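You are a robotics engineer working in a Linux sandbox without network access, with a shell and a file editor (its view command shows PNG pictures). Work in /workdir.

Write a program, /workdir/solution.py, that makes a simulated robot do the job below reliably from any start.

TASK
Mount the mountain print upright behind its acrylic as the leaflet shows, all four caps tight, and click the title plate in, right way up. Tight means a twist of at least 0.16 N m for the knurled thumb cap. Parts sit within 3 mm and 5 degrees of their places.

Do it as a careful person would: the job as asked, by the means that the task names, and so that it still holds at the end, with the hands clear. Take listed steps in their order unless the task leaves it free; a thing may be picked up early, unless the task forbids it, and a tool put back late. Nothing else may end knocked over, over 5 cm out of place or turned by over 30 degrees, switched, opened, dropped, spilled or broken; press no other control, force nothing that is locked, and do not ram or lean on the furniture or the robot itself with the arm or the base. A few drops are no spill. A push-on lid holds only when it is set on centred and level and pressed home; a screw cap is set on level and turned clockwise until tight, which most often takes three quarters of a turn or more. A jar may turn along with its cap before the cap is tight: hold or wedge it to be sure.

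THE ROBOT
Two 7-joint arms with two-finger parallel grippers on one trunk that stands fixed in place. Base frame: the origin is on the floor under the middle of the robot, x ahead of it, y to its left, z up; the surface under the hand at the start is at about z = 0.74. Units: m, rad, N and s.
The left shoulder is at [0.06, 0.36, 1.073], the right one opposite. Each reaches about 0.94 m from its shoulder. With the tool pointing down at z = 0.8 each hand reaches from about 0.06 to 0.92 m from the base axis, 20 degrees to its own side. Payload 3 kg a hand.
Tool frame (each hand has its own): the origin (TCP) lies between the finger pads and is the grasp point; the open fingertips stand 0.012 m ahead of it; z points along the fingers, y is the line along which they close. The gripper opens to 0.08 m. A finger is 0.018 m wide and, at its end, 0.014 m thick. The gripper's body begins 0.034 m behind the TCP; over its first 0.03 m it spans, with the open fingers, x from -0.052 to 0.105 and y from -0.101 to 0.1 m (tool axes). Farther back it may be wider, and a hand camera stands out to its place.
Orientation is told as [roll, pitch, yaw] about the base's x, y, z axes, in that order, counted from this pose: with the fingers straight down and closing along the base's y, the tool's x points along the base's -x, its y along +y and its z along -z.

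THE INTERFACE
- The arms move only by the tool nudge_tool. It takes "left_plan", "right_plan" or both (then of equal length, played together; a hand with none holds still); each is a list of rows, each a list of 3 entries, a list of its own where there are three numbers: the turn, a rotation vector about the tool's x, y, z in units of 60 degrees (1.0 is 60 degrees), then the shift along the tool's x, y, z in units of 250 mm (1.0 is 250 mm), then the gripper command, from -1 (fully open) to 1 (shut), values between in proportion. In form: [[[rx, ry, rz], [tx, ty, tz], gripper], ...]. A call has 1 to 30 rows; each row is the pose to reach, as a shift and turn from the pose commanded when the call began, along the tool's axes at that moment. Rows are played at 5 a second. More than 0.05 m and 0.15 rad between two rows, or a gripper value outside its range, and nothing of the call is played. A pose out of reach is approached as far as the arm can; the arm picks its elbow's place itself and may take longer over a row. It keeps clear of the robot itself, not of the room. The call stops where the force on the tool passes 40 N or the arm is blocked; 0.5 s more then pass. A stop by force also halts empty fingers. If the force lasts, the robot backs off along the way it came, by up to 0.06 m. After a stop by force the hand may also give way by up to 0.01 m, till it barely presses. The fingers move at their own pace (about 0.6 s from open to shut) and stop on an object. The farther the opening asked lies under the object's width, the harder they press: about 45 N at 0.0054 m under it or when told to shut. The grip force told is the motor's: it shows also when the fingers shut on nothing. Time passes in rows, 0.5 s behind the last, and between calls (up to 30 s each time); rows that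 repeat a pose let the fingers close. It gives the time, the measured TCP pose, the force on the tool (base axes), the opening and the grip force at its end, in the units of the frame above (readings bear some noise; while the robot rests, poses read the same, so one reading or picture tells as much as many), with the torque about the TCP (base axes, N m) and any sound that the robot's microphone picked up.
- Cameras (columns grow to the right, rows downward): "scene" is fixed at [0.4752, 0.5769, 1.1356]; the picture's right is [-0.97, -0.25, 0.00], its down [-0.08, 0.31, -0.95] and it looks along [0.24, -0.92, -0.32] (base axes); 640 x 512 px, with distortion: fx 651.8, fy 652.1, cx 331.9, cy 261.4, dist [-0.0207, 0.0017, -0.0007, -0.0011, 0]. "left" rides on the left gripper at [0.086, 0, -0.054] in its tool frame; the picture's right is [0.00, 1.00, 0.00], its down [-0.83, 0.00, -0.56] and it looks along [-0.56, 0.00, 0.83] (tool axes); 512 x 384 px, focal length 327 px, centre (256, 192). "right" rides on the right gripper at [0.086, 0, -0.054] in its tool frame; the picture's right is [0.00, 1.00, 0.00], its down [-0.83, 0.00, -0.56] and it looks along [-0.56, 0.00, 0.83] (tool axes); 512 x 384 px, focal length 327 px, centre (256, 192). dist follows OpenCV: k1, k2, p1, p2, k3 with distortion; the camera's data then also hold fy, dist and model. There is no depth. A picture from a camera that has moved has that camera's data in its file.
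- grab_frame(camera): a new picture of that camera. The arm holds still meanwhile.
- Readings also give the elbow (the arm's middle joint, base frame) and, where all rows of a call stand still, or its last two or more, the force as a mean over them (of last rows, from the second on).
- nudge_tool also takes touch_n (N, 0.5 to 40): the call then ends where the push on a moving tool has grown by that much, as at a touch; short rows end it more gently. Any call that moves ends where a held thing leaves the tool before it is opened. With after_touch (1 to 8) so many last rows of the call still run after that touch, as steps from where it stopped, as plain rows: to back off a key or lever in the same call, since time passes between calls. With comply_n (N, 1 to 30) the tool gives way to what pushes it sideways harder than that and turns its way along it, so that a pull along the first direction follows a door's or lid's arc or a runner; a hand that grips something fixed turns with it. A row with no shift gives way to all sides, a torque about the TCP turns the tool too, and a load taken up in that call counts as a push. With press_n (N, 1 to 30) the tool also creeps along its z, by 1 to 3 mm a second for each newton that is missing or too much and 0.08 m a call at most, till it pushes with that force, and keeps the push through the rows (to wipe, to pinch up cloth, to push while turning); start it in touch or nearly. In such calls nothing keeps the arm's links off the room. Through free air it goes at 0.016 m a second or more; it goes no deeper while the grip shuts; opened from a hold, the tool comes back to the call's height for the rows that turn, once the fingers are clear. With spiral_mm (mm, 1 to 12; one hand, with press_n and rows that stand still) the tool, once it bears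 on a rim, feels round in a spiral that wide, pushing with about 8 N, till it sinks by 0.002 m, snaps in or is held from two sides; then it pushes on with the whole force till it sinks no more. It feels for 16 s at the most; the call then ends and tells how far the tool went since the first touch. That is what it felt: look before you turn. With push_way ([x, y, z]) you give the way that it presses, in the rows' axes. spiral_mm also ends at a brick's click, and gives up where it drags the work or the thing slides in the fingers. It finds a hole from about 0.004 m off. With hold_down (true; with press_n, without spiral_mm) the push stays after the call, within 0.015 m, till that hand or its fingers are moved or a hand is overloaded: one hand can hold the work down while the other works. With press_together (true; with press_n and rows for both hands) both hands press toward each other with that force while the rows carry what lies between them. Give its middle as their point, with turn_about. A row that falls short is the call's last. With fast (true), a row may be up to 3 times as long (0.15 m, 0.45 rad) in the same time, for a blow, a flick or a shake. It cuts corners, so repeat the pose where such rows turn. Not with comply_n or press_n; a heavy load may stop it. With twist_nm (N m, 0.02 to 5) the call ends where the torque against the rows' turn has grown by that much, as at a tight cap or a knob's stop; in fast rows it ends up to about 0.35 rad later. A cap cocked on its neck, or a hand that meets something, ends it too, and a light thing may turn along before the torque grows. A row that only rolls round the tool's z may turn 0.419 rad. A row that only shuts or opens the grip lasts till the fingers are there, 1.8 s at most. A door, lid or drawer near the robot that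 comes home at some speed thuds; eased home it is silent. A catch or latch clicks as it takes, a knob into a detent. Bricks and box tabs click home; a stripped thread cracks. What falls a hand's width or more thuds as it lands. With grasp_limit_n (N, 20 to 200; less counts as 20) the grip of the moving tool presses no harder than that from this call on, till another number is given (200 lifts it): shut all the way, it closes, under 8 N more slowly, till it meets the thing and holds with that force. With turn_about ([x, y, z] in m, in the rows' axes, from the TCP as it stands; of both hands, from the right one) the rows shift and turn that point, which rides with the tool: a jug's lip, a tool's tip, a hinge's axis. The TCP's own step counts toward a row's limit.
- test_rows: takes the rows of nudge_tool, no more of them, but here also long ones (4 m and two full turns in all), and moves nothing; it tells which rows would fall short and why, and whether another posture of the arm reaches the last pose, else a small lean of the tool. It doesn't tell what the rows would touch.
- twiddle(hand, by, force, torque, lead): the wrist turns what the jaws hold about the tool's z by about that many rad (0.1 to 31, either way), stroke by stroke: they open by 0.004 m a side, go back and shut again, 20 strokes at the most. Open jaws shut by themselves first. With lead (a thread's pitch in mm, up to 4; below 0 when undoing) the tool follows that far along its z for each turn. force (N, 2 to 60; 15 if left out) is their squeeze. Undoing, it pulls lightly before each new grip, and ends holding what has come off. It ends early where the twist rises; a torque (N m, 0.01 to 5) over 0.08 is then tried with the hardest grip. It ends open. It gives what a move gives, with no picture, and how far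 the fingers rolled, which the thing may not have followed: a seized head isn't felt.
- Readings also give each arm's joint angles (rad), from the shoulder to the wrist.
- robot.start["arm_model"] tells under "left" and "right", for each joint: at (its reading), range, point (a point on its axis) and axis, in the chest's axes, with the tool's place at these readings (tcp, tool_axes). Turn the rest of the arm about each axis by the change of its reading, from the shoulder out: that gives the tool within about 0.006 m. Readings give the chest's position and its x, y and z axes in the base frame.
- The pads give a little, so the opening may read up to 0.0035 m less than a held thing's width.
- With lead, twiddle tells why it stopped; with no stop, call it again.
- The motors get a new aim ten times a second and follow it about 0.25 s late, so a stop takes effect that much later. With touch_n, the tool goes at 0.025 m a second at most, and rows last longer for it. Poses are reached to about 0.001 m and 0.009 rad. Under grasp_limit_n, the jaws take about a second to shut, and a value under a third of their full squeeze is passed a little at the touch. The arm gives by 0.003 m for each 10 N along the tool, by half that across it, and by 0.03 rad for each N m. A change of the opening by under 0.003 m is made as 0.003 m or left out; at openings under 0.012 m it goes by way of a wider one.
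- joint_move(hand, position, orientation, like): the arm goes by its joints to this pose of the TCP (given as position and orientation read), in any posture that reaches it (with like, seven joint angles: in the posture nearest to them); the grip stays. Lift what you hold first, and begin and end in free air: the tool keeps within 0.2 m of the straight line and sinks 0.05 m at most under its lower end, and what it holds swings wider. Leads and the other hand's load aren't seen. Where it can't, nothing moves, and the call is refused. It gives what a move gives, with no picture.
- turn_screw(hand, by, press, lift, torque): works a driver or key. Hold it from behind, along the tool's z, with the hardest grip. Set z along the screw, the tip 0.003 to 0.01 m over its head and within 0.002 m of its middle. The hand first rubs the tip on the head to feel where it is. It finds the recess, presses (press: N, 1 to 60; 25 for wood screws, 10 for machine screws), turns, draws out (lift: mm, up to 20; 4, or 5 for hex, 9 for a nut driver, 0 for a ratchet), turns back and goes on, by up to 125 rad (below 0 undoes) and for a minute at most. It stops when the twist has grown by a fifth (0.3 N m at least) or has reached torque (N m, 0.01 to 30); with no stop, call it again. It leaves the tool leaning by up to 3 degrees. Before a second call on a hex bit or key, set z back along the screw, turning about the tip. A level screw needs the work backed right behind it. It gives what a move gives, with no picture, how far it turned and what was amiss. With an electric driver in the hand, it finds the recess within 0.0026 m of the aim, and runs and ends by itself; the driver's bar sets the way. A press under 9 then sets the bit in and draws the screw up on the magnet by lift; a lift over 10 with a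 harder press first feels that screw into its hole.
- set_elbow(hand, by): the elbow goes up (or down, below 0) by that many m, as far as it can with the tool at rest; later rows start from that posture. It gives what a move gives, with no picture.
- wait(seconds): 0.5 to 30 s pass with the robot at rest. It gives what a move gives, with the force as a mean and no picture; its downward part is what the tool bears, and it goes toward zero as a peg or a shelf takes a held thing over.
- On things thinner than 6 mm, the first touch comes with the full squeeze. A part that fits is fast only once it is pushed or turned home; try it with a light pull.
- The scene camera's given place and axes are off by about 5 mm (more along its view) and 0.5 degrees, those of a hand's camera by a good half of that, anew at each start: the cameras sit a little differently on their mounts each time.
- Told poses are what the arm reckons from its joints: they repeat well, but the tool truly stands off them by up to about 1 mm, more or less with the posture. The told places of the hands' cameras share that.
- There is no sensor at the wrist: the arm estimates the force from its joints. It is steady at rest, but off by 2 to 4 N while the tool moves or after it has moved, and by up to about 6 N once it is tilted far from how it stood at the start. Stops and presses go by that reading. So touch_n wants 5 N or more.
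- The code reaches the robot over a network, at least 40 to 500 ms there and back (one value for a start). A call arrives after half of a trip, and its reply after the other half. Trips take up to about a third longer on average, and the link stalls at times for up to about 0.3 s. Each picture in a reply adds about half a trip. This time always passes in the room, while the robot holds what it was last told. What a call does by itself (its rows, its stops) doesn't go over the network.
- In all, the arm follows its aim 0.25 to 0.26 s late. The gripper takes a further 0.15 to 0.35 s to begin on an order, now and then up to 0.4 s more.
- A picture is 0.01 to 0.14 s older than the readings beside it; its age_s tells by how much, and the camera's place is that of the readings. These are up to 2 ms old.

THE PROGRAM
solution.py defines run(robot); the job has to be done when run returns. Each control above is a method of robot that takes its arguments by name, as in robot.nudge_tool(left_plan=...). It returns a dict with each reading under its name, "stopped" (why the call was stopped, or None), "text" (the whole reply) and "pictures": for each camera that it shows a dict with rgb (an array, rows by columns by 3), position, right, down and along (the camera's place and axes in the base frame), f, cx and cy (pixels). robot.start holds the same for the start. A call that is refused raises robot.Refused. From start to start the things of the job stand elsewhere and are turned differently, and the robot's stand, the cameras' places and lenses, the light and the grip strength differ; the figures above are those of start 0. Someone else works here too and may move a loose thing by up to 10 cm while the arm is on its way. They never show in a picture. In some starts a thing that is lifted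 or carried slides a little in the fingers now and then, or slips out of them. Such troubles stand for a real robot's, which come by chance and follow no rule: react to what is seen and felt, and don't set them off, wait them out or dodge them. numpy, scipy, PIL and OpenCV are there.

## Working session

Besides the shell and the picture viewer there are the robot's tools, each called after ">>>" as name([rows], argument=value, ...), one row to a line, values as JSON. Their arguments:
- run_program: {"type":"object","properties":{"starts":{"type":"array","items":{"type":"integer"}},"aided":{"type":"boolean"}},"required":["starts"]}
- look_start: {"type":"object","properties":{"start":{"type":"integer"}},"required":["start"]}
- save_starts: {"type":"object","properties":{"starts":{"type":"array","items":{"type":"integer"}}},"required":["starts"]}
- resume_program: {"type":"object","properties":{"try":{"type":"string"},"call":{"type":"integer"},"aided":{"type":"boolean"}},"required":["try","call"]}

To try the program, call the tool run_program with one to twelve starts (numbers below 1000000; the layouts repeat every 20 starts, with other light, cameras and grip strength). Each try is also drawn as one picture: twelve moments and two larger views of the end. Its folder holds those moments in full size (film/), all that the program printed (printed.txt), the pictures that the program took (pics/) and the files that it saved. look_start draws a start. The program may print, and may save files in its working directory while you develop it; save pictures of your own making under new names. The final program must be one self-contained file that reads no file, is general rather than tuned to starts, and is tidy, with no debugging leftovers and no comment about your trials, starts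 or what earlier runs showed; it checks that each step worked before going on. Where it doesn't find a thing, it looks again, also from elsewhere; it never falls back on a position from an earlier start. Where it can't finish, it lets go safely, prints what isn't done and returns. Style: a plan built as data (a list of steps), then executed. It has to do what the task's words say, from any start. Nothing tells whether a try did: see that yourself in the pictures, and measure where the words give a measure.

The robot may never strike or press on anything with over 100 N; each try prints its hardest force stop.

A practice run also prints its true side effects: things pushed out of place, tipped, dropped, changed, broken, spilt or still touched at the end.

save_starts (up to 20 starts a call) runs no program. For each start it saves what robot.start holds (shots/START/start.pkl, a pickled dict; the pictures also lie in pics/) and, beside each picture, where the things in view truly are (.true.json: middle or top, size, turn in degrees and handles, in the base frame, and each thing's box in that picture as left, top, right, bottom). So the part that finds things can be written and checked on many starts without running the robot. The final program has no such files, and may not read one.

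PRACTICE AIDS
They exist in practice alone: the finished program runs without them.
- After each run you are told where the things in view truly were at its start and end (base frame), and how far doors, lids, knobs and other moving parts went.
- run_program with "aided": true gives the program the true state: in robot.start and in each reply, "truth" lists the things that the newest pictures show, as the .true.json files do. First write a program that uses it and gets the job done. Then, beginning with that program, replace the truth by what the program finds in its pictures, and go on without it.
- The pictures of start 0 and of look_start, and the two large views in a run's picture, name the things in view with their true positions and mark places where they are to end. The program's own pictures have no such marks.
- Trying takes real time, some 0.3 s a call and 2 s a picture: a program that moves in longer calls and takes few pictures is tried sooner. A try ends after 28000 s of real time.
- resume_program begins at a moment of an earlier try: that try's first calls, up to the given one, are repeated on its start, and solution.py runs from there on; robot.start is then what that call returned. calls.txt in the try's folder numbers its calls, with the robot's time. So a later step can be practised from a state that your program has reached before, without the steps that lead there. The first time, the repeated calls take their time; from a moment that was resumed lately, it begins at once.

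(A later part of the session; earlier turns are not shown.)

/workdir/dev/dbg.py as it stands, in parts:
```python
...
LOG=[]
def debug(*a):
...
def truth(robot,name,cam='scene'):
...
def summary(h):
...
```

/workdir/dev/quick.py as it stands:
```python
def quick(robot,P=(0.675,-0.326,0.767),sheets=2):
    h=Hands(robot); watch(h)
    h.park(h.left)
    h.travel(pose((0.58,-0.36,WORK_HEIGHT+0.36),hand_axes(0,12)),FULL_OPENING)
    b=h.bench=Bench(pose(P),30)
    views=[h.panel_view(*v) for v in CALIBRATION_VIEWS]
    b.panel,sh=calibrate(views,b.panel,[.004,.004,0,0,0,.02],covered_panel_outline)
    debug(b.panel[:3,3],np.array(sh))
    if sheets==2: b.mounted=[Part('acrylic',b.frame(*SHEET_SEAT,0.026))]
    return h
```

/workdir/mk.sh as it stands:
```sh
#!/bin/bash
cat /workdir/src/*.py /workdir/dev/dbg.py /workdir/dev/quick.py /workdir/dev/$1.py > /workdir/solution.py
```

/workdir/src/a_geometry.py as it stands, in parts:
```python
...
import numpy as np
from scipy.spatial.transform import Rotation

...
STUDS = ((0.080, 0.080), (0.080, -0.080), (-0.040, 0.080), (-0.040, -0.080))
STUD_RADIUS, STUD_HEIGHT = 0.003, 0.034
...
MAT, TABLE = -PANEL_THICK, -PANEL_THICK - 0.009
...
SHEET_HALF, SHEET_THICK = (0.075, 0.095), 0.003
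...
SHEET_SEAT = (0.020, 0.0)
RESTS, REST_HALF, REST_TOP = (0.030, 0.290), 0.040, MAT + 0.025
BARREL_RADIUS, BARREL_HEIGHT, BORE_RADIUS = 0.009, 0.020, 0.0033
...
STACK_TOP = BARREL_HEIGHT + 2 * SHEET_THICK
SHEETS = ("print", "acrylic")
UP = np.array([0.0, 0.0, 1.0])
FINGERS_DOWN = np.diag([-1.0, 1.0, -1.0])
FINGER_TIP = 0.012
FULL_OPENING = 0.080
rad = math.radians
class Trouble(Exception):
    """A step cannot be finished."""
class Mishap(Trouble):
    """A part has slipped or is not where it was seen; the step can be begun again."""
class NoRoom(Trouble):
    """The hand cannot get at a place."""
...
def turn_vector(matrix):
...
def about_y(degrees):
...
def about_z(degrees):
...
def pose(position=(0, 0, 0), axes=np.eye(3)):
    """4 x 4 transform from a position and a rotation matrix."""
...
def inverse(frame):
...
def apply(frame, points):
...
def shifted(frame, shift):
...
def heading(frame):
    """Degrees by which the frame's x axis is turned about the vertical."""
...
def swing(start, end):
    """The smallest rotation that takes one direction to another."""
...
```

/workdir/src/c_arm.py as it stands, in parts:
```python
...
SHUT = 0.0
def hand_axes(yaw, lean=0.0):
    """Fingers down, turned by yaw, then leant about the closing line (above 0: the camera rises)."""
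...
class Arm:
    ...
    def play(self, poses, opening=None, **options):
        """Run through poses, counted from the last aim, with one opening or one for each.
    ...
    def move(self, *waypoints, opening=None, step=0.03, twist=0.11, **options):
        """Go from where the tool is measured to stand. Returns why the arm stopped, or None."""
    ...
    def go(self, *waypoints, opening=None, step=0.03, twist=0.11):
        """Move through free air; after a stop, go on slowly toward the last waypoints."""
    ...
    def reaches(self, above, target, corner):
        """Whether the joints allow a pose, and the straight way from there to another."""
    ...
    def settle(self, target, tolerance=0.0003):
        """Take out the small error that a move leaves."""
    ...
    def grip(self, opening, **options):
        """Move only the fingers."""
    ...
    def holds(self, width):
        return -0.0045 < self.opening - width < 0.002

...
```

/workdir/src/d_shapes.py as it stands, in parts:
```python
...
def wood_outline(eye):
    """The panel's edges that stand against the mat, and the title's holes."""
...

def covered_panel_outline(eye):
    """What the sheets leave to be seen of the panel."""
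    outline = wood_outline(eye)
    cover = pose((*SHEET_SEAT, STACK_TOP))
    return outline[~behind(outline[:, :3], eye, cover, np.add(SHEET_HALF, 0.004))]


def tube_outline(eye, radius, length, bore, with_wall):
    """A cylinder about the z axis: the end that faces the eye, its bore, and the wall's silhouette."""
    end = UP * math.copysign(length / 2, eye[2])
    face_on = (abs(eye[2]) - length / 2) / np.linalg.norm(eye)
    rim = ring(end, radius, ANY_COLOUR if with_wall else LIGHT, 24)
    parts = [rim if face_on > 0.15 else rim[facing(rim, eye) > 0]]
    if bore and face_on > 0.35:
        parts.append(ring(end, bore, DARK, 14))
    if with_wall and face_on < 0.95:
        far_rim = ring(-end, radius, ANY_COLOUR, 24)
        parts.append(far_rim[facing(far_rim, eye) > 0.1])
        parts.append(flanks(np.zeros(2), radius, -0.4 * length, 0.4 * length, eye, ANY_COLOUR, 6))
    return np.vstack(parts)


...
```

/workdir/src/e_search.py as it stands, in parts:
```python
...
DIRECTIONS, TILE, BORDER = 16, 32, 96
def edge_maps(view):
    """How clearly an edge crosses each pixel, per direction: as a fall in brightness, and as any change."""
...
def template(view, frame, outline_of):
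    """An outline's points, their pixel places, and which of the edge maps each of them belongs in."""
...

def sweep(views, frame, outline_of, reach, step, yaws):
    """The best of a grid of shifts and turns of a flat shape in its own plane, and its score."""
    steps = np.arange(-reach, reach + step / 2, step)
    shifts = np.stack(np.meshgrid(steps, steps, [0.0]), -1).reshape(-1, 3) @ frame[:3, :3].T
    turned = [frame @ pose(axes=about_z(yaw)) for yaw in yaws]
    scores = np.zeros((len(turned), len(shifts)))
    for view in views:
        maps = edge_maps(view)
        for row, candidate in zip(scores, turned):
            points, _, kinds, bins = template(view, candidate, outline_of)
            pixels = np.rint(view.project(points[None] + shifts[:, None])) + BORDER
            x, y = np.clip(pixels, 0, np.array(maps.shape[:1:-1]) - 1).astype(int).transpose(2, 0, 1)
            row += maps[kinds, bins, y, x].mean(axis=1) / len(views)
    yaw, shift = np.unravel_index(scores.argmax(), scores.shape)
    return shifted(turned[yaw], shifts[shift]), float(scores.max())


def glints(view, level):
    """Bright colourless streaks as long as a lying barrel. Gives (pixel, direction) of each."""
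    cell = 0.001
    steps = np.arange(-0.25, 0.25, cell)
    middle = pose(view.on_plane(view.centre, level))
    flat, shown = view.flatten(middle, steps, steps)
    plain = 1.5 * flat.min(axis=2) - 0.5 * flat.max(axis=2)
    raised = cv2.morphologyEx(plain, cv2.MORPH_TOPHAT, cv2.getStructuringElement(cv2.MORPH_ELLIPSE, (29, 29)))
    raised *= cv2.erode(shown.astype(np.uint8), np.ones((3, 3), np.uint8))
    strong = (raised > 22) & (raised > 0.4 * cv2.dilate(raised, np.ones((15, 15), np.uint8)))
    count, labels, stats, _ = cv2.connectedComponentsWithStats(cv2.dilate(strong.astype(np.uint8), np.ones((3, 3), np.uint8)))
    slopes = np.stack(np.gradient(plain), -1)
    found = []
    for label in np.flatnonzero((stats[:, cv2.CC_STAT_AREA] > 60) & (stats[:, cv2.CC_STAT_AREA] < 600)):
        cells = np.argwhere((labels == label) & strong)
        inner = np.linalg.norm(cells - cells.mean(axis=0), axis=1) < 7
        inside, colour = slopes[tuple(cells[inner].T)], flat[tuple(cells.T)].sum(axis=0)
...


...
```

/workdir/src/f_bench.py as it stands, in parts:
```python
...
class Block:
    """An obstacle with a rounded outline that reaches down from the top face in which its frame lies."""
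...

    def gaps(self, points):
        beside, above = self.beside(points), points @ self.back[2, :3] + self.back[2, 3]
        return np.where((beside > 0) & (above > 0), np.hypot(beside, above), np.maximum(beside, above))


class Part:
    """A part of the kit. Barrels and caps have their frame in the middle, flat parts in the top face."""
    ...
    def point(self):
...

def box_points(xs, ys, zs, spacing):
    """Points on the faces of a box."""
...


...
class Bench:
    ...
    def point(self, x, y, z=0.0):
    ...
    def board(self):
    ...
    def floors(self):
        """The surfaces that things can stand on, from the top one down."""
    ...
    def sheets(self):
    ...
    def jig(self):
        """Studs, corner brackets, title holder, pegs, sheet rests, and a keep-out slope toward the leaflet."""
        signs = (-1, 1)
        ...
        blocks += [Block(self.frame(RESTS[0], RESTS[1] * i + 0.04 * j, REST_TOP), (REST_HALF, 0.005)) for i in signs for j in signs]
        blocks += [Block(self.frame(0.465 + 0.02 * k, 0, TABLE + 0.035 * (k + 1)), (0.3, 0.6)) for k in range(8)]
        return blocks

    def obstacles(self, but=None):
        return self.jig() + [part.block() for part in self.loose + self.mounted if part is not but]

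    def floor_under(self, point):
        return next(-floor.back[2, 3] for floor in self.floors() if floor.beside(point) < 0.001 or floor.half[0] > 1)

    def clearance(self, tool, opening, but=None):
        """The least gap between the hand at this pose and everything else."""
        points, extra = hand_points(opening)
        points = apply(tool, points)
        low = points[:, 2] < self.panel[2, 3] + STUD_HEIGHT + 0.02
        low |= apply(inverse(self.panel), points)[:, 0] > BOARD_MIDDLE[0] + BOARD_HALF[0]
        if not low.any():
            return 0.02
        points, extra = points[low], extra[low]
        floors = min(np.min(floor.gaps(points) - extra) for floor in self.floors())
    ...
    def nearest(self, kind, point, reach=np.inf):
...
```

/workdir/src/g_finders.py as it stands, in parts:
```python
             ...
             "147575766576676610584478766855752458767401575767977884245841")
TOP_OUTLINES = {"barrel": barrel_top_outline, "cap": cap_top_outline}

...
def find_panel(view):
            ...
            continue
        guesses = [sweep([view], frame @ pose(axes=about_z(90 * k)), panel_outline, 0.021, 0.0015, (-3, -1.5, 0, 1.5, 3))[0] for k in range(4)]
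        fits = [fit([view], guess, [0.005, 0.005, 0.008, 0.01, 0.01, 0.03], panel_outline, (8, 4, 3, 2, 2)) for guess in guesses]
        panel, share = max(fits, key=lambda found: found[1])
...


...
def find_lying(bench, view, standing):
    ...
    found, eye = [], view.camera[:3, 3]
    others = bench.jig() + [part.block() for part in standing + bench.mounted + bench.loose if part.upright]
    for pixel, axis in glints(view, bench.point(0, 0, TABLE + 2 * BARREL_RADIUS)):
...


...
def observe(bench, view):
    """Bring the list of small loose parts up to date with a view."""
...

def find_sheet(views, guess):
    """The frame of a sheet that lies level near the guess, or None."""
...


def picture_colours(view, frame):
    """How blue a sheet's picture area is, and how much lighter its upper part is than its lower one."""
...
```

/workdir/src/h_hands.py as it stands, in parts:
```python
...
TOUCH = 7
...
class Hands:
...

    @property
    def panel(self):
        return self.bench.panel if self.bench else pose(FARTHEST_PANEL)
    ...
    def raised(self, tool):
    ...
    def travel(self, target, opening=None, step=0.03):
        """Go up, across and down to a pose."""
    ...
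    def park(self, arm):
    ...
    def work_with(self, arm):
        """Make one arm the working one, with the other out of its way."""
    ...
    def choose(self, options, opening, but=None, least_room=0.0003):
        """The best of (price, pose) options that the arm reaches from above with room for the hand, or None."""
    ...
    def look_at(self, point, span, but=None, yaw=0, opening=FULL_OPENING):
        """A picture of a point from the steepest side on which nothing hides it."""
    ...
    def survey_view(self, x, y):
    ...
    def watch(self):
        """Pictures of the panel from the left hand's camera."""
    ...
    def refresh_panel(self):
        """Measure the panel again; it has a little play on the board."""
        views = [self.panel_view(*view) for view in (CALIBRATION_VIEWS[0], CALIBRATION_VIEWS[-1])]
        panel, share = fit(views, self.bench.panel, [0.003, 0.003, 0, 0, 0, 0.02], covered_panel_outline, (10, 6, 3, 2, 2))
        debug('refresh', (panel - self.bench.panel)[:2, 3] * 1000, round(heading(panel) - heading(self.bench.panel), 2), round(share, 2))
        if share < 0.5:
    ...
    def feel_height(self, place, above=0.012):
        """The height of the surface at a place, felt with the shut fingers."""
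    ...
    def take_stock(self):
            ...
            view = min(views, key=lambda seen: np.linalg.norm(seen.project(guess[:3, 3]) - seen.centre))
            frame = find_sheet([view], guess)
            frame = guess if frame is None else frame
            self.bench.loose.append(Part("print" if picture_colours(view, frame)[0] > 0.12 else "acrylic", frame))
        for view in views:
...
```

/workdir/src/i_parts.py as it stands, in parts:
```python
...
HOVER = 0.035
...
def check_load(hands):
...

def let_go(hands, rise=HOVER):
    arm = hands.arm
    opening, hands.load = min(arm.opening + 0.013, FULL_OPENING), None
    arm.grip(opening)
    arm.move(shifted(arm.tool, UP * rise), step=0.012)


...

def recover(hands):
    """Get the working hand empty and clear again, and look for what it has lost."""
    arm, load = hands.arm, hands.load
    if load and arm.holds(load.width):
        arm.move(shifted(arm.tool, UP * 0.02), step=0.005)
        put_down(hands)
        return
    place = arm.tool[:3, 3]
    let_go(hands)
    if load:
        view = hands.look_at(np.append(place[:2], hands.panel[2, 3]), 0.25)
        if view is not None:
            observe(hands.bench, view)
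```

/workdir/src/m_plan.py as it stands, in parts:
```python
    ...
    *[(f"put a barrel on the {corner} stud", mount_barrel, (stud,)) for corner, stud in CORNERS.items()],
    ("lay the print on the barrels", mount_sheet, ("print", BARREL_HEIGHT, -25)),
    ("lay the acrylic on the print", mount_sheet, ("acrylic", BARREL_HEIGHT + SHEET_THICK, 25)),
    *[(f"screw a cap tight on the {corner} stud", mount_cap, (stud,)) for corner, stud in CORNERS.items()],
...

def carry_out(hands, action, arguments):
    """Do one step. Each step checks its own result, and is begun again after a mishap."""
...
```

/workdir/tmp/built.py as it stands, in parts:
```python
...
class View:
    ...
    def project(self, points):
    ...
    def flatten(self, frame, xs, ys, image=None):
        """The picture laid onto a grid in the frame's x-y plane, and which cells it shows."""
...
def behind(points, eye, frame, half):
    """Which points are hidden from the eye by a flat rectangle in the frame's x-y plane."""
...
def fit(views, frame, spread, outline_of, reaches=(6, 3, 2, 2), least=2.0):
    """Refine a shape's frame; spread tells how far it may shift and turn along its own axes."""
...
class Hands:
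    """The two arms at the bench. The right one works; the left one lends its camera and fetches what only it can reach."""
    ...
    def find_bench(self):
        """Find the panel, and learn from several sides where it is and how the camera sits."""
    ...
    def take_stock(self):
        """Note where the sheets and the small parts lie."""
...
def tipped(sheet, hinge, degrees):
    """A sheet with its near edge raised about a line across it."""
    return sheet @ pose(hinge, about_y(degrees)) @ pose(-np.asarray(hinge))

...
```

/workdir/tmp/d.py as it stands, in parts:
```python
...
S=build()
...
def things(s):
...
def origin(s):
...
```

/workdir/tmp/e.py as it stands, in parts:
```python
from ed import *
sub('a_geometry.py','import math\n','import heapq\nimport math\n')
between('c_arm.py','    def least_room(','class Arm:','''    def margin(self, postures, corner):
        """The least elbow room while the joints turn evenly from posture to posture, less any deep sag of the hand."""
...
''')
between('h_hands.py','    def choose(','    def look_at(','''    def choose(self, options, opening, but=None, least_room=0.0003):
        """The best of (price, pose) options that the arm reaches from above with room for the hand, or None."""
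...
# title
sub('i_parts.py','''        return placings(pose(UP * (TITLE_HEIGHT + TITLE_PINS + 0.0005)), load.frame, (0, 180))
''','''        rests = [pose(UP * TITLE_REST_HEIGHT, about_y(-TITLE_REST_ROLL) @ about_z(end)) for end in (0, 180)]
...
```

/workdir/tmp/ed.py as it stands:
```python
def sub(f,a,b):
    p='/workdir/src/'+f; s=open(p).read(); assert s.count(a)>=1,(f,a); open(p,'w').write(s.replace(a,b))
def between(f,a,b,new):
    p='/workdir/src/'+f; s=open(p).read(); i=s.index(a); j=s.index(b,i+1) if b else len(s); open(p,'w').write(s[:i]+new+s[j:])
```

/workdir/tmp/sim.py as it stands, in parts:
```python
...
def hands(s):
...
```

```bash
cd /workdir && export PYTHONPATH=$PYTHONPATH:tmp && cp -r src tmp/src_before_sheets && cat > tmp/e1.py <<'EOF'
from ed import *
sub('a_geometry.py','from scipy.spatial.transform import Rotation','from scipy.spatial import ConvexHull\nfrom scipy.spatial.transform import Rotation')
sub('c_arm.py','return -0.0045 < self.opening - width < 0.002','return -min(0.0045, width / 2) < self.opening - width < 0.002')
between('e_search.py','def sweep(','def glints(','''def sweep(views, frames, outline_of, reach, step, yaws):
    """For each frame of a flat shape, the best of a grid of shifts and turns in its own plane; the best of all comes first."""
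    steps = np.arange(-reach, reach + step / 2, step)
    shifts = np.stack(np.meshgrid(steps, steps, [0.0]), -1).reshape(-1, 3)
    scores = np.zeros((len(frames), len(yaws), len(shifts)))
    for view in views:
        maps = edge_maps(view)
        for frame, rows in zip(frames, scores):
            for yaw, row in zip(yaws, rows):
                points, _, kinds, bins = template(view, frame @ pose(axes=about_z(yaw)), outline_of)
                pixels = np.rint(view.project(points[None] + (shifts @ frame[:3, :3].T)[:, None])) + BORDER
                x, y = np.clip(pixels, 0, np.array(maps.shape[:1:-1]) - 1).astype(int).transpose(2, 0, 1)
                row += maps[kinds, bins, y, x].mean(axis=1)
    found = []
    for index in np.argsort(-scores.max(axis=(1, 2))):
        yaw, shift = np.unravel_index(scores[index].argmax(), scores.shape[1:])
        found.append(frames[index] @ pose(shifts[shift], about_z(yaws[yaw])))
    return found


''')
sub('g_finders.py','''        guesses = [sweep([view], frame @ pose(axes=about_z(90 * k)), panel_outline, 0.021, 0.0015, (-3, -1.5, 0, 1.5, 3))[0] for k in range(4)]
''','''        quarters = [frame @ pose(axes=about_z(90 * k)) for k in range(4)]
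        guesses = sweep([view], quarters, panel_outline, 0.021, 0.0015, (-3, -1.5, 0, 1.5, 3))
''')
between('g_finders.py','def find_sheet(','def picture_colours(','''def find_sheet(view, guess):
    """The frame of a sheet that lies level near the guess, or None."""
    frame, = sweep([view], [guess], sheet_outline, 0.036, 0.0015, np.arange(-12, 13, 1.5))
    frame, share = fit([view], frame, [0.003, 0.003, 0, 0, 0, 0.03], sheet_outline, (4, 3, 2, 2), 1.2)
    debug('level sheet', round(share, 2))
    return frame if share > 0.55 else None


def resting(bench, place, but):
    """How a sheet with its middle and heading at a place would lie on whatever is under it."""
    heights = bench.heights(apply(place, UNDERSIDE), but) - place[2, 3]
    planes = ConvexHull(np.vstack([np.c_[UNDERSIDE[:, :2], heights], -UP])).equations
    planes = planes[planes[:, 2] > 0.5]
    lowest = planes[np.argmax(planes[:, 3] / planes[:, 2])]
    return place @ pose(UP * (SHEET_THICK - lowest[3] / lowest[2]), swing(UP, lowest[:3]))


def fit_sheet(views, guess):
    return fit(views, guess, [0.004, 0.004, 0.004, 0.05, 0.05, 0.03], sheet_outline, (8, 6, 4, 3, 2, 2), 1.2)


def over_studs(bench, sheet):
    """Whether a sheet's holes are all near their studs."""
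    offset = inverse(bench.frame(*SHEET_SEAT)) @ sheet
    return np.abs(apply(offset, UNDERSIDE) - UNDERSIDE)[:, :2].max() < 0.012


def find_fallen_sheet(bench, view, part, middle):
    """The frame of a sheet that lies anyhow near a point of the panel's plane, but not over the studs, or None."""
    steps = np.arange(-0.075, 0.08, 0.03)
    places = [bench.frame(middle[0] + x, middle[1] + y) @ pose(axes=about_z(yaw)) for x in steps for y in steps for yaw in (-30, 0, 30)]
    guesses = sweep([view], [resting(bench, place, part) for place in places], sheet_outline, 0.016, 0.002, np.arange(-16, 17, 2))
    fits = [fit_sheet([view], guess) for guess in guesses[:20]]
    frame, share = max([found for found in fits if not over_studs(bench, found[0])], key=lambda found: found[1], default=(None, 0))
    debug('fallen', round(share, 2), frame is not None and apply(inverse(bench.panel), frame[:3, 3]))
    return frame if share > 0.45 else None


''')
between('g_finders.py','def picture_colours(',None,'''def blueness(view, frame):
    """How blue a sheet's picture area is."""
    flat, shown = view.flatten(frame, np.linspace(-0.055, 0.055, 24), np.linspace(-0.06, 0.06, 24))
    return float(np.mean(((flat[..., 2] - flat[..., 0]) / (flat.sum(axis=2) + 1))[shown]))


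''')
sub('g_finders.py','TOP_OUTLINES = {','UNDERSIDE = box_points((-SHEET_HALF[0], SHEET_HALF[0]), (-SHEET_HALF[1], SHEET_HALF[1]), (-SHEET_THICK, -SHEET_THICK), 0.005)\nTOP_OUTLINES = {')
sub('h_hands.py','frame = find_sheet([view], guess)','frame = find_sheet(view, guess)')
sub('h_hands.py','picture_colours(view, frame)[0] > 0.12','blueness(view, frame) > 0.12')
sub('h_hands.py','''        panel, share = fit(views, self.bench.panel, [0.003, 0.003, 0, 0, 0, 0.02], covered_panel_outline, (10, 6, 3, 2, 2))
''','''        covers = [pose((*SHEET_SEAT, STACK_TOP))] + [inverse(self.panel) @ part.frame for part in self.bench.sheets()]
        panel, share = fit(views, self.panel, [0.003, 0.003, 0, 0, 0, 0.02], lambda eye: covered_panel_outline(eye, covers), (10, 6, 3, 2, 2))
''')
between('d_shapes.py','def covered_panel_outline','def tube_outline','''def covered_panel_outline(eye, sheets):
    """What sheets in these frames leave to be seen of the panel."""
    outline = wood_outline(eye)
    for sheet in sheets:
        outline = outline[~behind(outline[:, :3], eye, sheet, np.add(SHEET_HALF, 0.004))]
    return outline


''')
sub('f_bench.py','''    def gaps(self, points):
        beside, above = self.beside(points), points @ self.back[2, :3] + self.back[2, 3]
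''','''    def above(self, points):
        return points @ self.back[2, :3] + self.back[2, 3]

    def gaps(self, points):
        beside, above = self.beside(points), self.above(points)
''')
sub('f_bench.py','"""Studs, corner brackets, title holder, pegs, sheet rests, and a keep-out slope toward the leaflet."""','"""Studs, corner brackets, title holder, pegs and sheet rests."""')
sub('f_bench.py','''        blocks += [Block(self.frame(0.465 + 0.02 * k, 0, TABLE + 0.035 * (k + 1)), (0.3, 0.6)) for k in range(8)]
        return blocks

    def obstacles(self, but=None):
        return self.jig() + [part.block() for part in self.loose + self.mounted if part is not but]
''','''        return blocks

    def keep_out(self):
        """A slope of steps that covers the leaflet behind the board."""
        return [Block(self.frame(0.465 + 0.02 * k, 0, TABLE + 0.035 * (k + 1)), (0.3, 0.6)) for k in range(8)]

    def solids(self, but=None):
        return self.jig() + [part.block() for part in self.loose + self.mounted if part is not but]

    def obstacles(self, but=None):
        return self.solids(but) + self.keep_out()

    def heights(self, points, but=None):
        """The height of the topmost surface under or over each point."""
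        return np.max([np.where(block.beside(points) < 0.001, points[:, 2] - block.above(points), 0.0)
                       for block in self.floors() + self.solids(but)], axis=0)
''')
sub('g_finders.py','others = bench.jig() + [part','others = bench.jig() + bench.keep_out() + [part')

sub('i_parts.py','''def let_go(hands, rise=HOVER):
    arm = hands.arm
    opening, hands.load = min(arm.opening + 0.013, FULL_OPENING), None
    arm.grip(opening)
    arm.move(shifted(arm.tool, UP * rise), step=0.012)
''','''def let_go(hands, way=UP):
    arm = hands.arm
    opening, hands.load = min(arm.opening + 0.013, FULL_OPENING), None
    arm.grip(opening)
    arm.move(shifted(arm.tool, way * HOVER), step=0.012)
''')
between('i_parts.py','def recover(',None,'')
sub('m_plan.py','def carry_out(','''def recover(hands):
    """Get the working hand empty and clear again, and look for a small part that it has lost."""
    arm, load = hands.arm, hands.load
    hands.work_with(arm)
    if load and arm.holds(load.width):
        arm.move(shifted(arm.tool, UP * 0.02), step=0.005)
        (put_sheet_back if load.kind in SHEETS else put_down)(hands)
        return
    place = arm.tool[:3, 3]
    let_go(hands, -arm.tool[:3, 2])
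    if load and load.kind not in SHEETS:
        view = hands.look_at(np.append(place[:2], hands.panel[2, 3]), 0.25)
        if view is not None:
            observe(hands.bench, view)


def carry_out(''')
sub('m_plan.py','("print", BARREL_HEIGHT, -25)','("print", BARREL_HEIGHT)')
sub('m_plan.py','("acrylic", BARREL_HEIGHT + SHEET_THICK, 25)','("acrylic", BARREL_HEIGHT + SHEET_THICK)')
EOF
python3 tmp/e1.py && cat > src/k_sheets.py <<'EOF'
# ---------------------------------------------------------------------------
# The print and the acrylic. The hand's body is too wide to come in level, so
# the pads take the near edge at a slant and roll flat as the edge rises.
# ---------------------------------------------------------------------------
BITE, SKEW = 0.013, 25
RAISED_TILT, CARRY_TILT, THREADING_TILT, PARTING_TILT = 36, 25, 20, 35
HOLE_X = STUDS[0][0] - SHEET_SEAT[0]


class Pinch:
    """A hold on a sheet's near edge, at some distance from its middle and with the fingers turned by skew."""

    def __init__(self, along, skew):
        self.along, self.skew = along, skew

    def opening(self, wedge):
        """The opening at which pads that stand at a wedge angle to the sheet both touch it."""
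        depth = BITE * math.cos(rad(self.skew)) + 0.0085 * abs(math.sin(rad(self.skew)))
        return (SHEET_THICK + depth * math.sin(rad(wedge))) / math.cos(rad(wedge))

    def tool(self, sheet, wedge, opening=None):
        """The pose that has the sheet's edge on the lower pad."""
        opening = self.opening(wedge) if opening is None else opening
        pads = about_y(wedge)
        axes = pads @ about_z(self.skew) @ about_y(-90) @ about_z(-math.copysign(90, self.skew)) @ FINGERS_DOWN
        edge = np.array([-SHEET_HALF[0], self.along, -SHEET_THICK])
        return sheet @ pose(edge + pads[:, 2] * opening / 2 + axes[:, 2] * (BITE - FINGER_TIP), axes)


class SheetLoad(Load):
    def __init__(self, part, pinch):
        super().__init__(part.kind, inverse(pinch.tool(np.eye(4), 0)), SHEET_THICK)
        self.part, self.pinch = part, pinch


def tipped(sheet, hinge, degrees):
    """A sheet with its near edge raised about a line across its underside."""
    line = np.array([hinge, 0, -SHEET_THICK])
    return sheet @ pose(line, about_y(degrees)) @ pose(-line)


def on_rests(bench, part):
    return bench.frame(RESTS[0], part.side * RESTS[1], REST_TOP + SHEET_THICK)


def locate_sheet(hands, part):
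    """Find a loose sheet on its rests or, failing that, wherever it has got to. None if it can only be over the studs."""
    bench = hands.bench
    frame = find_sheet(hands.survey_view(RESTS[0], part.side * RESTS[1]), on_rests(bench, part))
    if frame is not None:
        return frame
    for x, y in ((0.03, 0.29), (0.03, 0.14), (0.03, 0.0), (0.0, 0.40), (-0.06, 0.22)):
        guess = find_fallen_sheet(bench, hands.survey_view(x, part.side * y), part, (x, part.side * y))
        if guess is None:
            continue
        views = [hands.look_at(guess[:3, 3] + bench.panel[:3, :2] @ aside, 0.26, part) for aside in ((-0.03, -0.06), (-0.03, 0.06))]
        views = [view for view in views if view is not None]
        frame, share = fit_sheet(views, guess) if views else (None, 0)
        debug('confirmed', round(share, 2))
        if share > 0.5 and not over_studs(bench, frame):
            return frame
    return None


def rolling(bench, part, pinch, wedge):
    """Poses that raise a sheet's near edge while the pads roll flat, no faster than the fingers can follow."""
    points = apply(part.frame, UNDERSIDE)
    gaps = points[:, 2] - bench.heights(points, part)
    hinge = max(UNDERSIDE[gaps < gaps.min() + 0.003, 0].max(), 0.02)
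    rise = max(0.0, RAISED_TILT + math.degrees(math.asin(part.frame[2, 0])))
    wedges, poses = [wedge], []
    while wedges[-1] > 0:
        wedges.append(max(0.0, wedges[-1] - 0.0006 / (pinch.opening(wedges[-1]) - pinch.opening(wedges[-1] - 1))))
    for left in wedges:
        sheet = tipped(part.frame, hinge, rise * (1 - left / wedge))
        sunk = np.max(points[:, 2] - gaps - apply(sheet, UNDERSIDE)[:, 2]) + gaps.min()
        poses.append(pinch.tool(shifted(sheet, UP * max(0.0, sunk)), left))
    return poses


def choose_pinch(hands, part):
    """The flattest pinch that the hand has room for. Gives it with its wedge angle and the pose to come in from."""
    arm, bench = hands.arm, hands.bench
    options = [(wedge / 4 + abs(along) / 0.02 + 2 * (side == part.side), Pinch(along, side * SKEW), wedge)
               for wedge in range(20, 73, 2) for along in (0, -0.02, 0.02, -0.04, 0.04) for side in (-1, 1)]
    for least_room in (0.0, -0.0035):
        for _, pinch, wedge in sorted(options, key=lambda option: option[0]):
            grasp, opening = pinch.tool(part.frame, wedge), pinch.opening(wedge) + 0.010
            before = shifted(grasp, -0.025 * part.frame[:3, 0])
            if (all(bench.clearance(tool, opening, part) > least_room for tool in arm.line(before, grasp, 0.008))
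                    and arm.reaches(hands.raised(before), grasp, hands.rack)):
                return pinch, wedge, before
    raise NoRoom(f"there is no room to get under the edge of the {part.kind}")


def take_sheet(hands, part):
    arm = hands.arm
    pinch, wedge, before = choose_pinch(hands, part)
    hands.travel(shifted(before, UP * 0.03), pinch.opening(wedge) + 0.010)
    arm.move(before, step=0.01)
    arm.settle(before)
    if arm.move(pinch.tool(part.frame, wedge), step=0.005, touch_n=TOUCH + 3):
        raise Mishap(f"the fingers met something on the way to the {part.kind}")
    arm.grip(SHUT, grasp_limit_n=20)
    debug('shut', wedge, pinch.along, pinch.skew, arm.opening, pinch.opening(wedge))
    if arm.opening < pinch.opening(wedge) / 2 or arm.play(rolling(hands.bench, part, pinch, wedge)):
        raise Mishap(f"the edge of the {part.kind} was not caught")
    arm.grip(SHUT, grasp_limit_n=200)
    debug('raised', arm.opening, arm.force)
    hands.load = SheetLoad(part, pinch)
    check_load(hands)


def carry_sheet(hands, seat, hinge):
    """Bring the held sheet, tilted, to a little over a level frame."""
    arm = hands.arm
    hover = shifted(tipped(seat, hinge, CARRY_TILT), UP * 0.016) @ inverse(hands.load.frame)
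    across = hands.panel[:3, 1]
    lifted = shifted(arm.tool, UP * 0.03)
    high = shifted(hover, UP * max(0.008, hands.panel[2, 3] + STUD_HEIGHT + SHEET_THICK + 0.024 - seat[2, 3] - 0.016))
    arm.go(lifted, shifted(high, across * ((lifted - high)[:3, 3] @ across)), step=0.01, twist=0.05)
    arm.go(high, hover, step=0.02)
    check_load(hands)


def measure_sheet(hands):
    """See with the left camera how the sheet that hovers over the studs sits in the hand."""
    load, views = hands.load, hands.watch()
    frame, = sweep(views, [hands.arm.tool @ load.frame], sheet_outline, 0.015, 0.001, np.arange(-9, 9.1, 0.75))
    frame, share = fit(views, frame, [0.002, 0.002, 0.001, 0.01, 0.01, 0.02], sheet_outline, (4, 3, 2, 2), 1.2)
    d = inverse(hands.arm.tool @ load.frame) @ frame
    debug('in hand', d[:3, 3] * 1000, np.degrees(turn_vector(d[:3, :3])), round(share, 2))
    if share < 0.5:
        raise Mishap(f"the {load.kind} does not sit properly in the fingers")
    load.frame = inverse(hands.arm.tool) @ frame


def lay_sheet(hands, seat, hinge, sink, last_drop):
    """Set the sheet's hinge line down just short of a level frame, then let the near edge sink on the lower finger.

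    The sheet glides forward a little as the hand opens; studs catch in its far holes, and the hinge sinks along them.
    """
    arm, load = hands.arm, hands.load
    correction = inverse(load.pinch.tool(np.eye(4), 0) @ load.frame)
    span = hinge + SHEET_HALF[0]
    stages = np.linspace(0, 1, 17)
    edges = np.interp(stages, (0, 1), (span * math.sin(rad(CARRY_TILT)), last_drop))
    openings = np.interp(stages, (0, 0.75), (SHEET_THICK, FULL_OPENING))
    slopes = np.interp(stages, (0.75, 1), (CARRY_TILT, PARTING_TILT))
    shorts = np.interp(stages, (0, 0.75), (0.004, 0))
    poses = []
    for edge, opening, slope, short in zip(edges, openings, slopes, shorts):
        height = np.clip(edge - span * math.sin(rad(THREADING_TILT)), -sink, 0)
        tilt = math.degrees(math.asin((edge - height) / span))
        sheet = tipped(seat @ pose((-short, 0, height)), hinge, tilt)
        poses.append(load.pinch.tool(sheet @ correction, slope - tilt, opening))
    debug('rooms', np.array([hands.bench.clearance(p, w, load.part) for p, w in zip(poses, openings)][::4]))
    arm.move(shifted(poses[0], UP * 0.006), step=0.005, twist=0.03)
    arm.settle(shifted(poses[0], UP * 0.006), 0.0002)
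    arm.play([shifted(poses[0], UP * 0.003), poses[0]])
    hands.load, load.part.frame = None, seat
    arm.play(poses[2:], openings[2:])
    back = shifted(arm.tool, -0.025 * seat[:3, 0])
    arm.move(back, step=0.002)
    arm.move(shifted(back, UP * 0.05), step=0.01)


def put_sheet_back(hands):
    seat = on_rests(hands.bench, hands.load.part)
    carry_sheet(hands, seat, REST_HALF)
    lay_sheet(hands, seat, REST_HALF, 0.0, 0.022)


def square_up(hands, part, beyond):
    """Nudge a sheet that lies on the stud tips into line, edge by edge, with the sides of the open fingers."""
    arm, bench = hands.arm, hands.bench
    for bearing in (0, 90, 180, 270):
        outward = bench.panel[:3, :3] @ about_z(bearing)[:, 0]
        edge = bench.point(*SHEET_SEAT, STUD_HEIGHT + SHEET_THICK) + outward * (SHEET_HALF[bearing % 180 // 90] - beyond)
        options = []
        for side in (1, -1):
            for lean in (0, 8, 16, 22):
                axes = hand_axes(heading(bench.panel) + bearing + 90 * (1 - side), -side * lean)
                options.append((lean / 15, pose(edge - axes @ [side * 0.009, 0, 0.005] + outward * 0.022, axes)))
        start = hands.choose(options, FULL_OPENING, part)
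        if start is None:
            debug('no push', bearing)
            continue
        hands.travel(shifted(start, UP * 0.02), FULL_OPENING)
        if not arm.move(start, step=0.005, touch_n=TOUCH):
            arm.settle(start)
            arm.move(shifted(start, -0.022 * outward), step=0.0015, touch_n=TOUCH)
        arm.move(shifted(start, -0.015 * outward), shifted(start, UP * 0.03), step=0.01)


def mount_sheet(hands, kind, floor):
    bench = hands.bench
    part = bench.nearest(kind, bench.point(0, 0))
    if part is None:
        raise Trouble(f"the {kind} was not found")
    on_tips = (*SHEET_SEAT, STUD_HEIGHT + SHEET_THICK)
    frame = locate_sheet(hands, part)
    part.frame = bench.frame(*on_tips) if frame is None else frame
    hands.refresh_panel()
    if frame is not None:
        take_sheet(hands, part)
        carry_sheet(hands, bench.frame(*on_tips) @ pose(-UP * SHEET_THICK / 2), HOLE_X)
        measure_sheet(hands)
        lay_sheet(hands, bench.frame(*on_tips) @ pose(-UP * SHEET_THICK / 2), HOLE_X, STUD_HEIGHT - floor - SHEET_THICK / 2, 0.012)
        hands.park(hands.left)
    seat = bench.frame(*SHEET_SEAT, floor + SHEET_THICK)
    for beyond in (0.0, 0.001, None):
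        gap = hands.feel_height(seat, 0.028) - seat[2, 3]
        debug('   sheet gap', round(gap * 1000, 1))
        if abs(gap) < 0.0018:
            break
        if gap < 0 or beyond is None:
            raise Mishap(f"the {kind} is not down over the studs")
        square_up(hands, part, beyond)
    bench.loose.remove(part)
    bench.mounted.append(Part(kind, seat))


EOF
```

```text
(no output)
```

```bash
cd /workdir && export PYTHONPATH=$PYTHONPATH:tmp && cat > tmp/e2.py <<'EOF'
from ed import *
sub('k_sheets.py','''    """A sheet with its near edge raised about a line across its underside."""
    line = np.array([hinge, 0, -SHEET_THICK])''','''    """A sheet with its near edge raised about a line across it."""
    line = np.array([hinge, 0, -SHEET_THICK / 2])''')
sub('k_sheets.py','hinge = max(UNDERSIDE[gaps < gaps.min() + 0.003, 0].max(), 0.02)','hinge = max(UNDERSIDE[gaps < gaps.min() + 0.003, 0].max() + 0.003, 0.02)')
between('k_sheets.py','    across = hands.panel[:3, 1]','    arm.go(high, hover','''    high = shifted(hover, UP * (hands.panel[2, 3] + STUD_HEIGHT + 0.01 - seat[2, 3]))
    lifted = shifted(arm.tool, UP * max(0.0, high[2, 3] - arm.tool[2, 3]))
    across = hands.panel[:3, 1]
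    arm.go(lifted, shifted(high, across * ((lifted - high)[:3, 3] @ across)), step=0.01, twist=0.05)
''')
between('k_sheets.py','def mount_sheet(','    seat = bench.frame(*SHEET_SEAT, floor','''def mount_sheet(hands, kind, floor):
    bench = hands.bench
    part = bench.nearest(kind, bench.point(0, 0))
    on_tips = STUD_HEIGHT + SHEET_THICK / 2
    frame = locate_sheet(hands, part)
    part.frame = bench.frame(*SHEET_SEAT, on_tips) if frame is None else frame
    hands.refresh_panel()
    if frame is not None:
        take_sheet(hands, part)
        carry_sheet(hands, bench.frame(*SHEET_SEAT, on_tips), HOLE_X)
        measure_sheet(hands)
        lay_sheet(hands, bench.frame(*SHEET_SEAT, on_tips), HOLE_X, on_tips - floor - SHEET_THICK, 0.012)
        hands.park(hands.left)
''')
between('k_sheets.py','def on_rests(','def locate_sheet','')
sub('k_sheets.py','on_rests(bench, part)','bench.on_rests(part.side)')
sub('k_sheets.py','on_rests(hands.bench, hands.load.part)','hands.bench.on_rests(hands.load.part.side)')
sub('f_bench.py','''def box_points(''','''class Sheet(Part):
    """The print or the acrylic, with the side of the board that its rests are on (1: left, -1: right)."""

    def __init__(self, kind, frame, side):
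        super().__init__(kind, frame)
        self.side = side


def box_points(''')
sub('f_bench.py','''    @property
    def plinth(self):''','''    def on_rests(self, side):
        return self.frame(RESTS[0], side * RESTS[1], REST_TOP + SHEET_THICK)

    @property
    def plinth(self):''')
between('h_hands.py','        for side in (1, -1):\n            guess','        for view in views:\n            observe','''
        def blueness_on(side):
            rests = self.bench.on_rests(side)
            return blueness(min(views, key=lambda view: np.linalg.norm(view.project(rests[:3, 3]) - view.centre)), rests)

        sides = sorted((1, -1), key=blueness_on, reverse=True)
        self.bench.loose = [Sheet(kind, self.bench.on_rests(side), side) for kind, side in zip(SHEETS, sides)]
''')
EOF
python3 tmp/e2.py; cat > tmp/t1.py <<'EOF'
from sim import *
import time
S.debug=lambda *a:None
for s in range(20):
    h=hands(s); b=h.bench; out=[]
    for t in things(s):
        n=t['name']; c=np.array(t['centre'])
        if 'cap' in n: b.loose.append(S.Part('cap',S.pose(c)))
        if 'title' in n: b.loose.append(S.Part('title',S.pose(c+[0,0,0.008],S.about_z(t['yaw']+90))))
    b.mounted=[S.Part('barrel',b.frame(*st,0.01)) for st in S.STUDS]
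    for kind,side in (('print',1),('acrylic',-1)):
        p=S.Sheet(kind,b.on_rests(side),side); b.loose.append(p); t0=time.time()
        h.survey_view(0.03,side*0.29)
        try:
            pinch,w,before=S.choose_pinch(h,p)
            R=S.rolling(b,p,pinch,w); ws=[pinch.opening(w)]
            out.append((kind[0],w,pinch.along,pinch.skew,round(b.clearance(pinch.tool(p.frame,w),pinch.opening(w)+.01,p)*1000,1),len(R),round(min(b.clearance(r,0.02,p) for r in R)*1000,1),round(time.time()-t0,1)))
        except S.Trouble as e: out.append(e)
    print(s,origin(s)[:2],out)
EOF
python3 tmp/t1.py
```

```text
0 [ 0.755 -0.327] [('p', 60, -0.02, -25, np.float64(0.2), 51, np.float64(0.2), 1.4), ('a', 64, 0.02, 25, np.float64(0.0), 60, np.float64(0.0), 1.3)]
1 [ 0.705 -0.327] [('p', 60, -0.02, -25, np.float64(0.2), 51, np.float64(0.2), 1.1), ('a', 64, 0.02, 25, np.float64(0.0), 60, np.float64(0.0), 1.3)]
2 [ 0.705 -0.327] [('p', 60, -0.02, -25, np.float64(0.2), 51, np.float64(0.2), 1.1), ('a', 64, 0.02, 25, np.float64(0.0), 60, np.float64(0.0), 1.3)]
3 [ 0.655 -0.327] [('p', 60, -0.02, -25, np.float64(0.2), 51, np.float64(0.2), 1.1), ('a', 64, 0.02, 25, np.float64(0.0), 60, np.float64(0.0), 1.3)]
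4 [ 0.705 -0.327] [('p', 60, -0.02, -25, np.float64(0.2), 51, np.float64(0.2), 1.1), ('a', 64, 0.02, 25, np.float64(0.0), 60, np.float64(0.0), 1.3)]
5 [ 0.655 -0.377] [('p', 60, -0.02, -25, np.float64(0.2), 51, np.float64(0.2), 1.1), ('a', 60, -0.02, 25, np.float64(0.2), 51, np.float64(0.2), 1.1)]
6 [ 0.655 -0.377] [('p', 60, -0.02, -25, np.float64(0.2), 51, np.float64(0.2), 1.1), ('a', 64, 0.02, 25, np.float64(0.0), 60, np.float64(0.0), 1.3)]
7 [ 0.655 -0.327] [('p', 60, -0.02, -25, np.float64(0.2), 51, np.float64(0.2), 1.1), ('a', 68, 0, 25, np.float64(0.2), 73, np.float64(0.2), 1.3)]
8 [ 0.655 -0.427] [('p', 60, -0.02, -25, np.float64(0.2), 51, np.float64(0.2), 1.1), ('a', 64, 0.02, 25, np.float64(0.0), 60, np.float64(0.0), 1.3)]
9 [ 0.655 -0.377] [('p', 60, -0.02, -25, np.float64(0.2), 51, np.float64(0.2), 1.1), ('a', 64, -0.02, 25, np.float64(3.7), 60, np.float64(3.4), 1.3)]
10 [ 0.655 -0.377] [('p', 60, -0.02, -25, np.float64(0.2), 51, np.float64(0.2), 1.1), ('a', 64, -0.02, 25, np.float64(2.0), 60, np.float64(2.0), 1.3)]
11 [ 0.655 -0.377] [('p', 60, -0.02, -25, np.float64(0.2), 51, np.float64(0.2), 1.1), ('a', 64, 0.02, 25, np.float64(0.0), 60, np.float64(0.0), 1.3)]
12 [ 0.755 -0.327] [('p', 60, -0.02, -25, np.float64(0.2), 51, np.float64(0.2), 1.1), ('a', 64, -0.02, 25, np.float64(2.5), 60, np.float64(2.5), 1.3)]
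13 [ 0.655 -0.327] [('p', 60, -0.02, -25, np.float64(0.2), 51, np.float64(0.2), 1.1), ('a', 62, 0.02, 25, np.float64(1.5), 55, np.float64(1.5), 1.2)]
14 [ 0.655 -0.327] [('p', 60, -0.02, -25, np.float64(0.2), 51, np.float64(0.2), 1.1), ('a', 64, 0.02, 25, np.float64(0.0), 60, np.float64(0.0), 1.3)]
15 [ 0.655 -0.377] [('p', 60, -0.02, -25, np.float64(0.2), 51, np.float64(0.2), 1.1), ('a', 64, 0.02, 25, np.float64(0.0), 60, np.float64(0.0), 1.3)]
16 [ 0.705 -0.327] [('p', 60, -0.02, -25, np.float64(0.2), 51, np.float64(0.2), 1.1), ('a', 62, 0.02, 25, np.float64(1.5), 55, np.float64(1.5), 1.2)]
17 [ 0.705 -0.327] [('p', 60, -0.02, -25, np.float64(0.2), 51, np.float64(0.2), 1.1), ('a', 64, 0.02, 25, np.float64(0.0), 60, np.float64(0.0), 1.2)]
18 [ 0.705 -0.327] [('p', 60, -0.02, -25, np.float64(0.2), 51, np.float64(0.2), 1.1), ('a', 64, 0.02, 25, np.float64(0.0), 60, np.float64(0.0), 1.3)]
19 [ 0.755 -0.327] [('p', 60, -0.02, -25, np.float64(0.2), 51, np.float64(0.2), 1.3), ('a', 64, 0.02, 25, np.float64(0.0), 60, np.float64(0.0), 1.2)]
```

```bash
cd /workdir && export PYTHONPATH=$PYTHONPATH:tmp && python3 - <<'EOF'
from ed import *
sub('k_sheets.py','for least_room in (0.0, -0.0035):','for least_room in (0.0015, -0.001, -0.0035):')
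EOF
cat > dev/p1.py <<'EOF'
def true_sheet(robot,kind):
    for cam in ('scene','right'):
        t=truth(robot,{'print':'mount','acrylic':'acry'}[kind],cam)
        if t: return t[0]
def run(robot):
    global choose_pinch
    h=Hands(robot); watch(h); h.work_with(h.right); h.find_bench(); h.take_stock(); b=h.bench
    auto=choose_pinch
    def centre(hands,part):
        p=Pinch(0,-25*part.side); w=62 if part.side>0 else 68
        return p,w,shifted(p.tool(part.frame,w),-0.025*part.frame[:3,0])
    for kind,n in (('print',6),('acrylic',2)):
        part=b.nearest(kind,b.point(0,0))
        for k in range(n):
            choose_pinch=centre if k%2 and kind=='print' else auto
            tag=f'{kind[0]}{k}'
            try:
                f=locate_sheet(h,part)
                if f is None: print(tag,'not found',true_sheet(robot,kind)); break
                part.frame=f; rel=(f[:3,3]-b.on_rests(part.side)[:3,3])*1000
                take_sheet(h,part)
                t=true_sheet(robot,kind); e1=apply(inverse(h.arm.tool@h.load.frame),t[0])*1000
                carry_sheet(h,b.frame(*SHEET_SEAT,0.0355),HOLE_X)
                t=true_sheet(robot,kind); e2=apply(inverse(h.arm.tool@h.load.frame),t[0])*1000
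                print(tag,rel.round(),[l for l in LOG if l.startswith('shut')][-1][5:],e1.round(),e2.round())
                put_sheet_back(h)
            except Trouble as e:
                print(tag,rel.round(),[l for l in LOG if l.startswith('shut')][-1:],e); recover(h)
    summary(h)
EOF
./mk.sh p1
```

```text
(no output)
```

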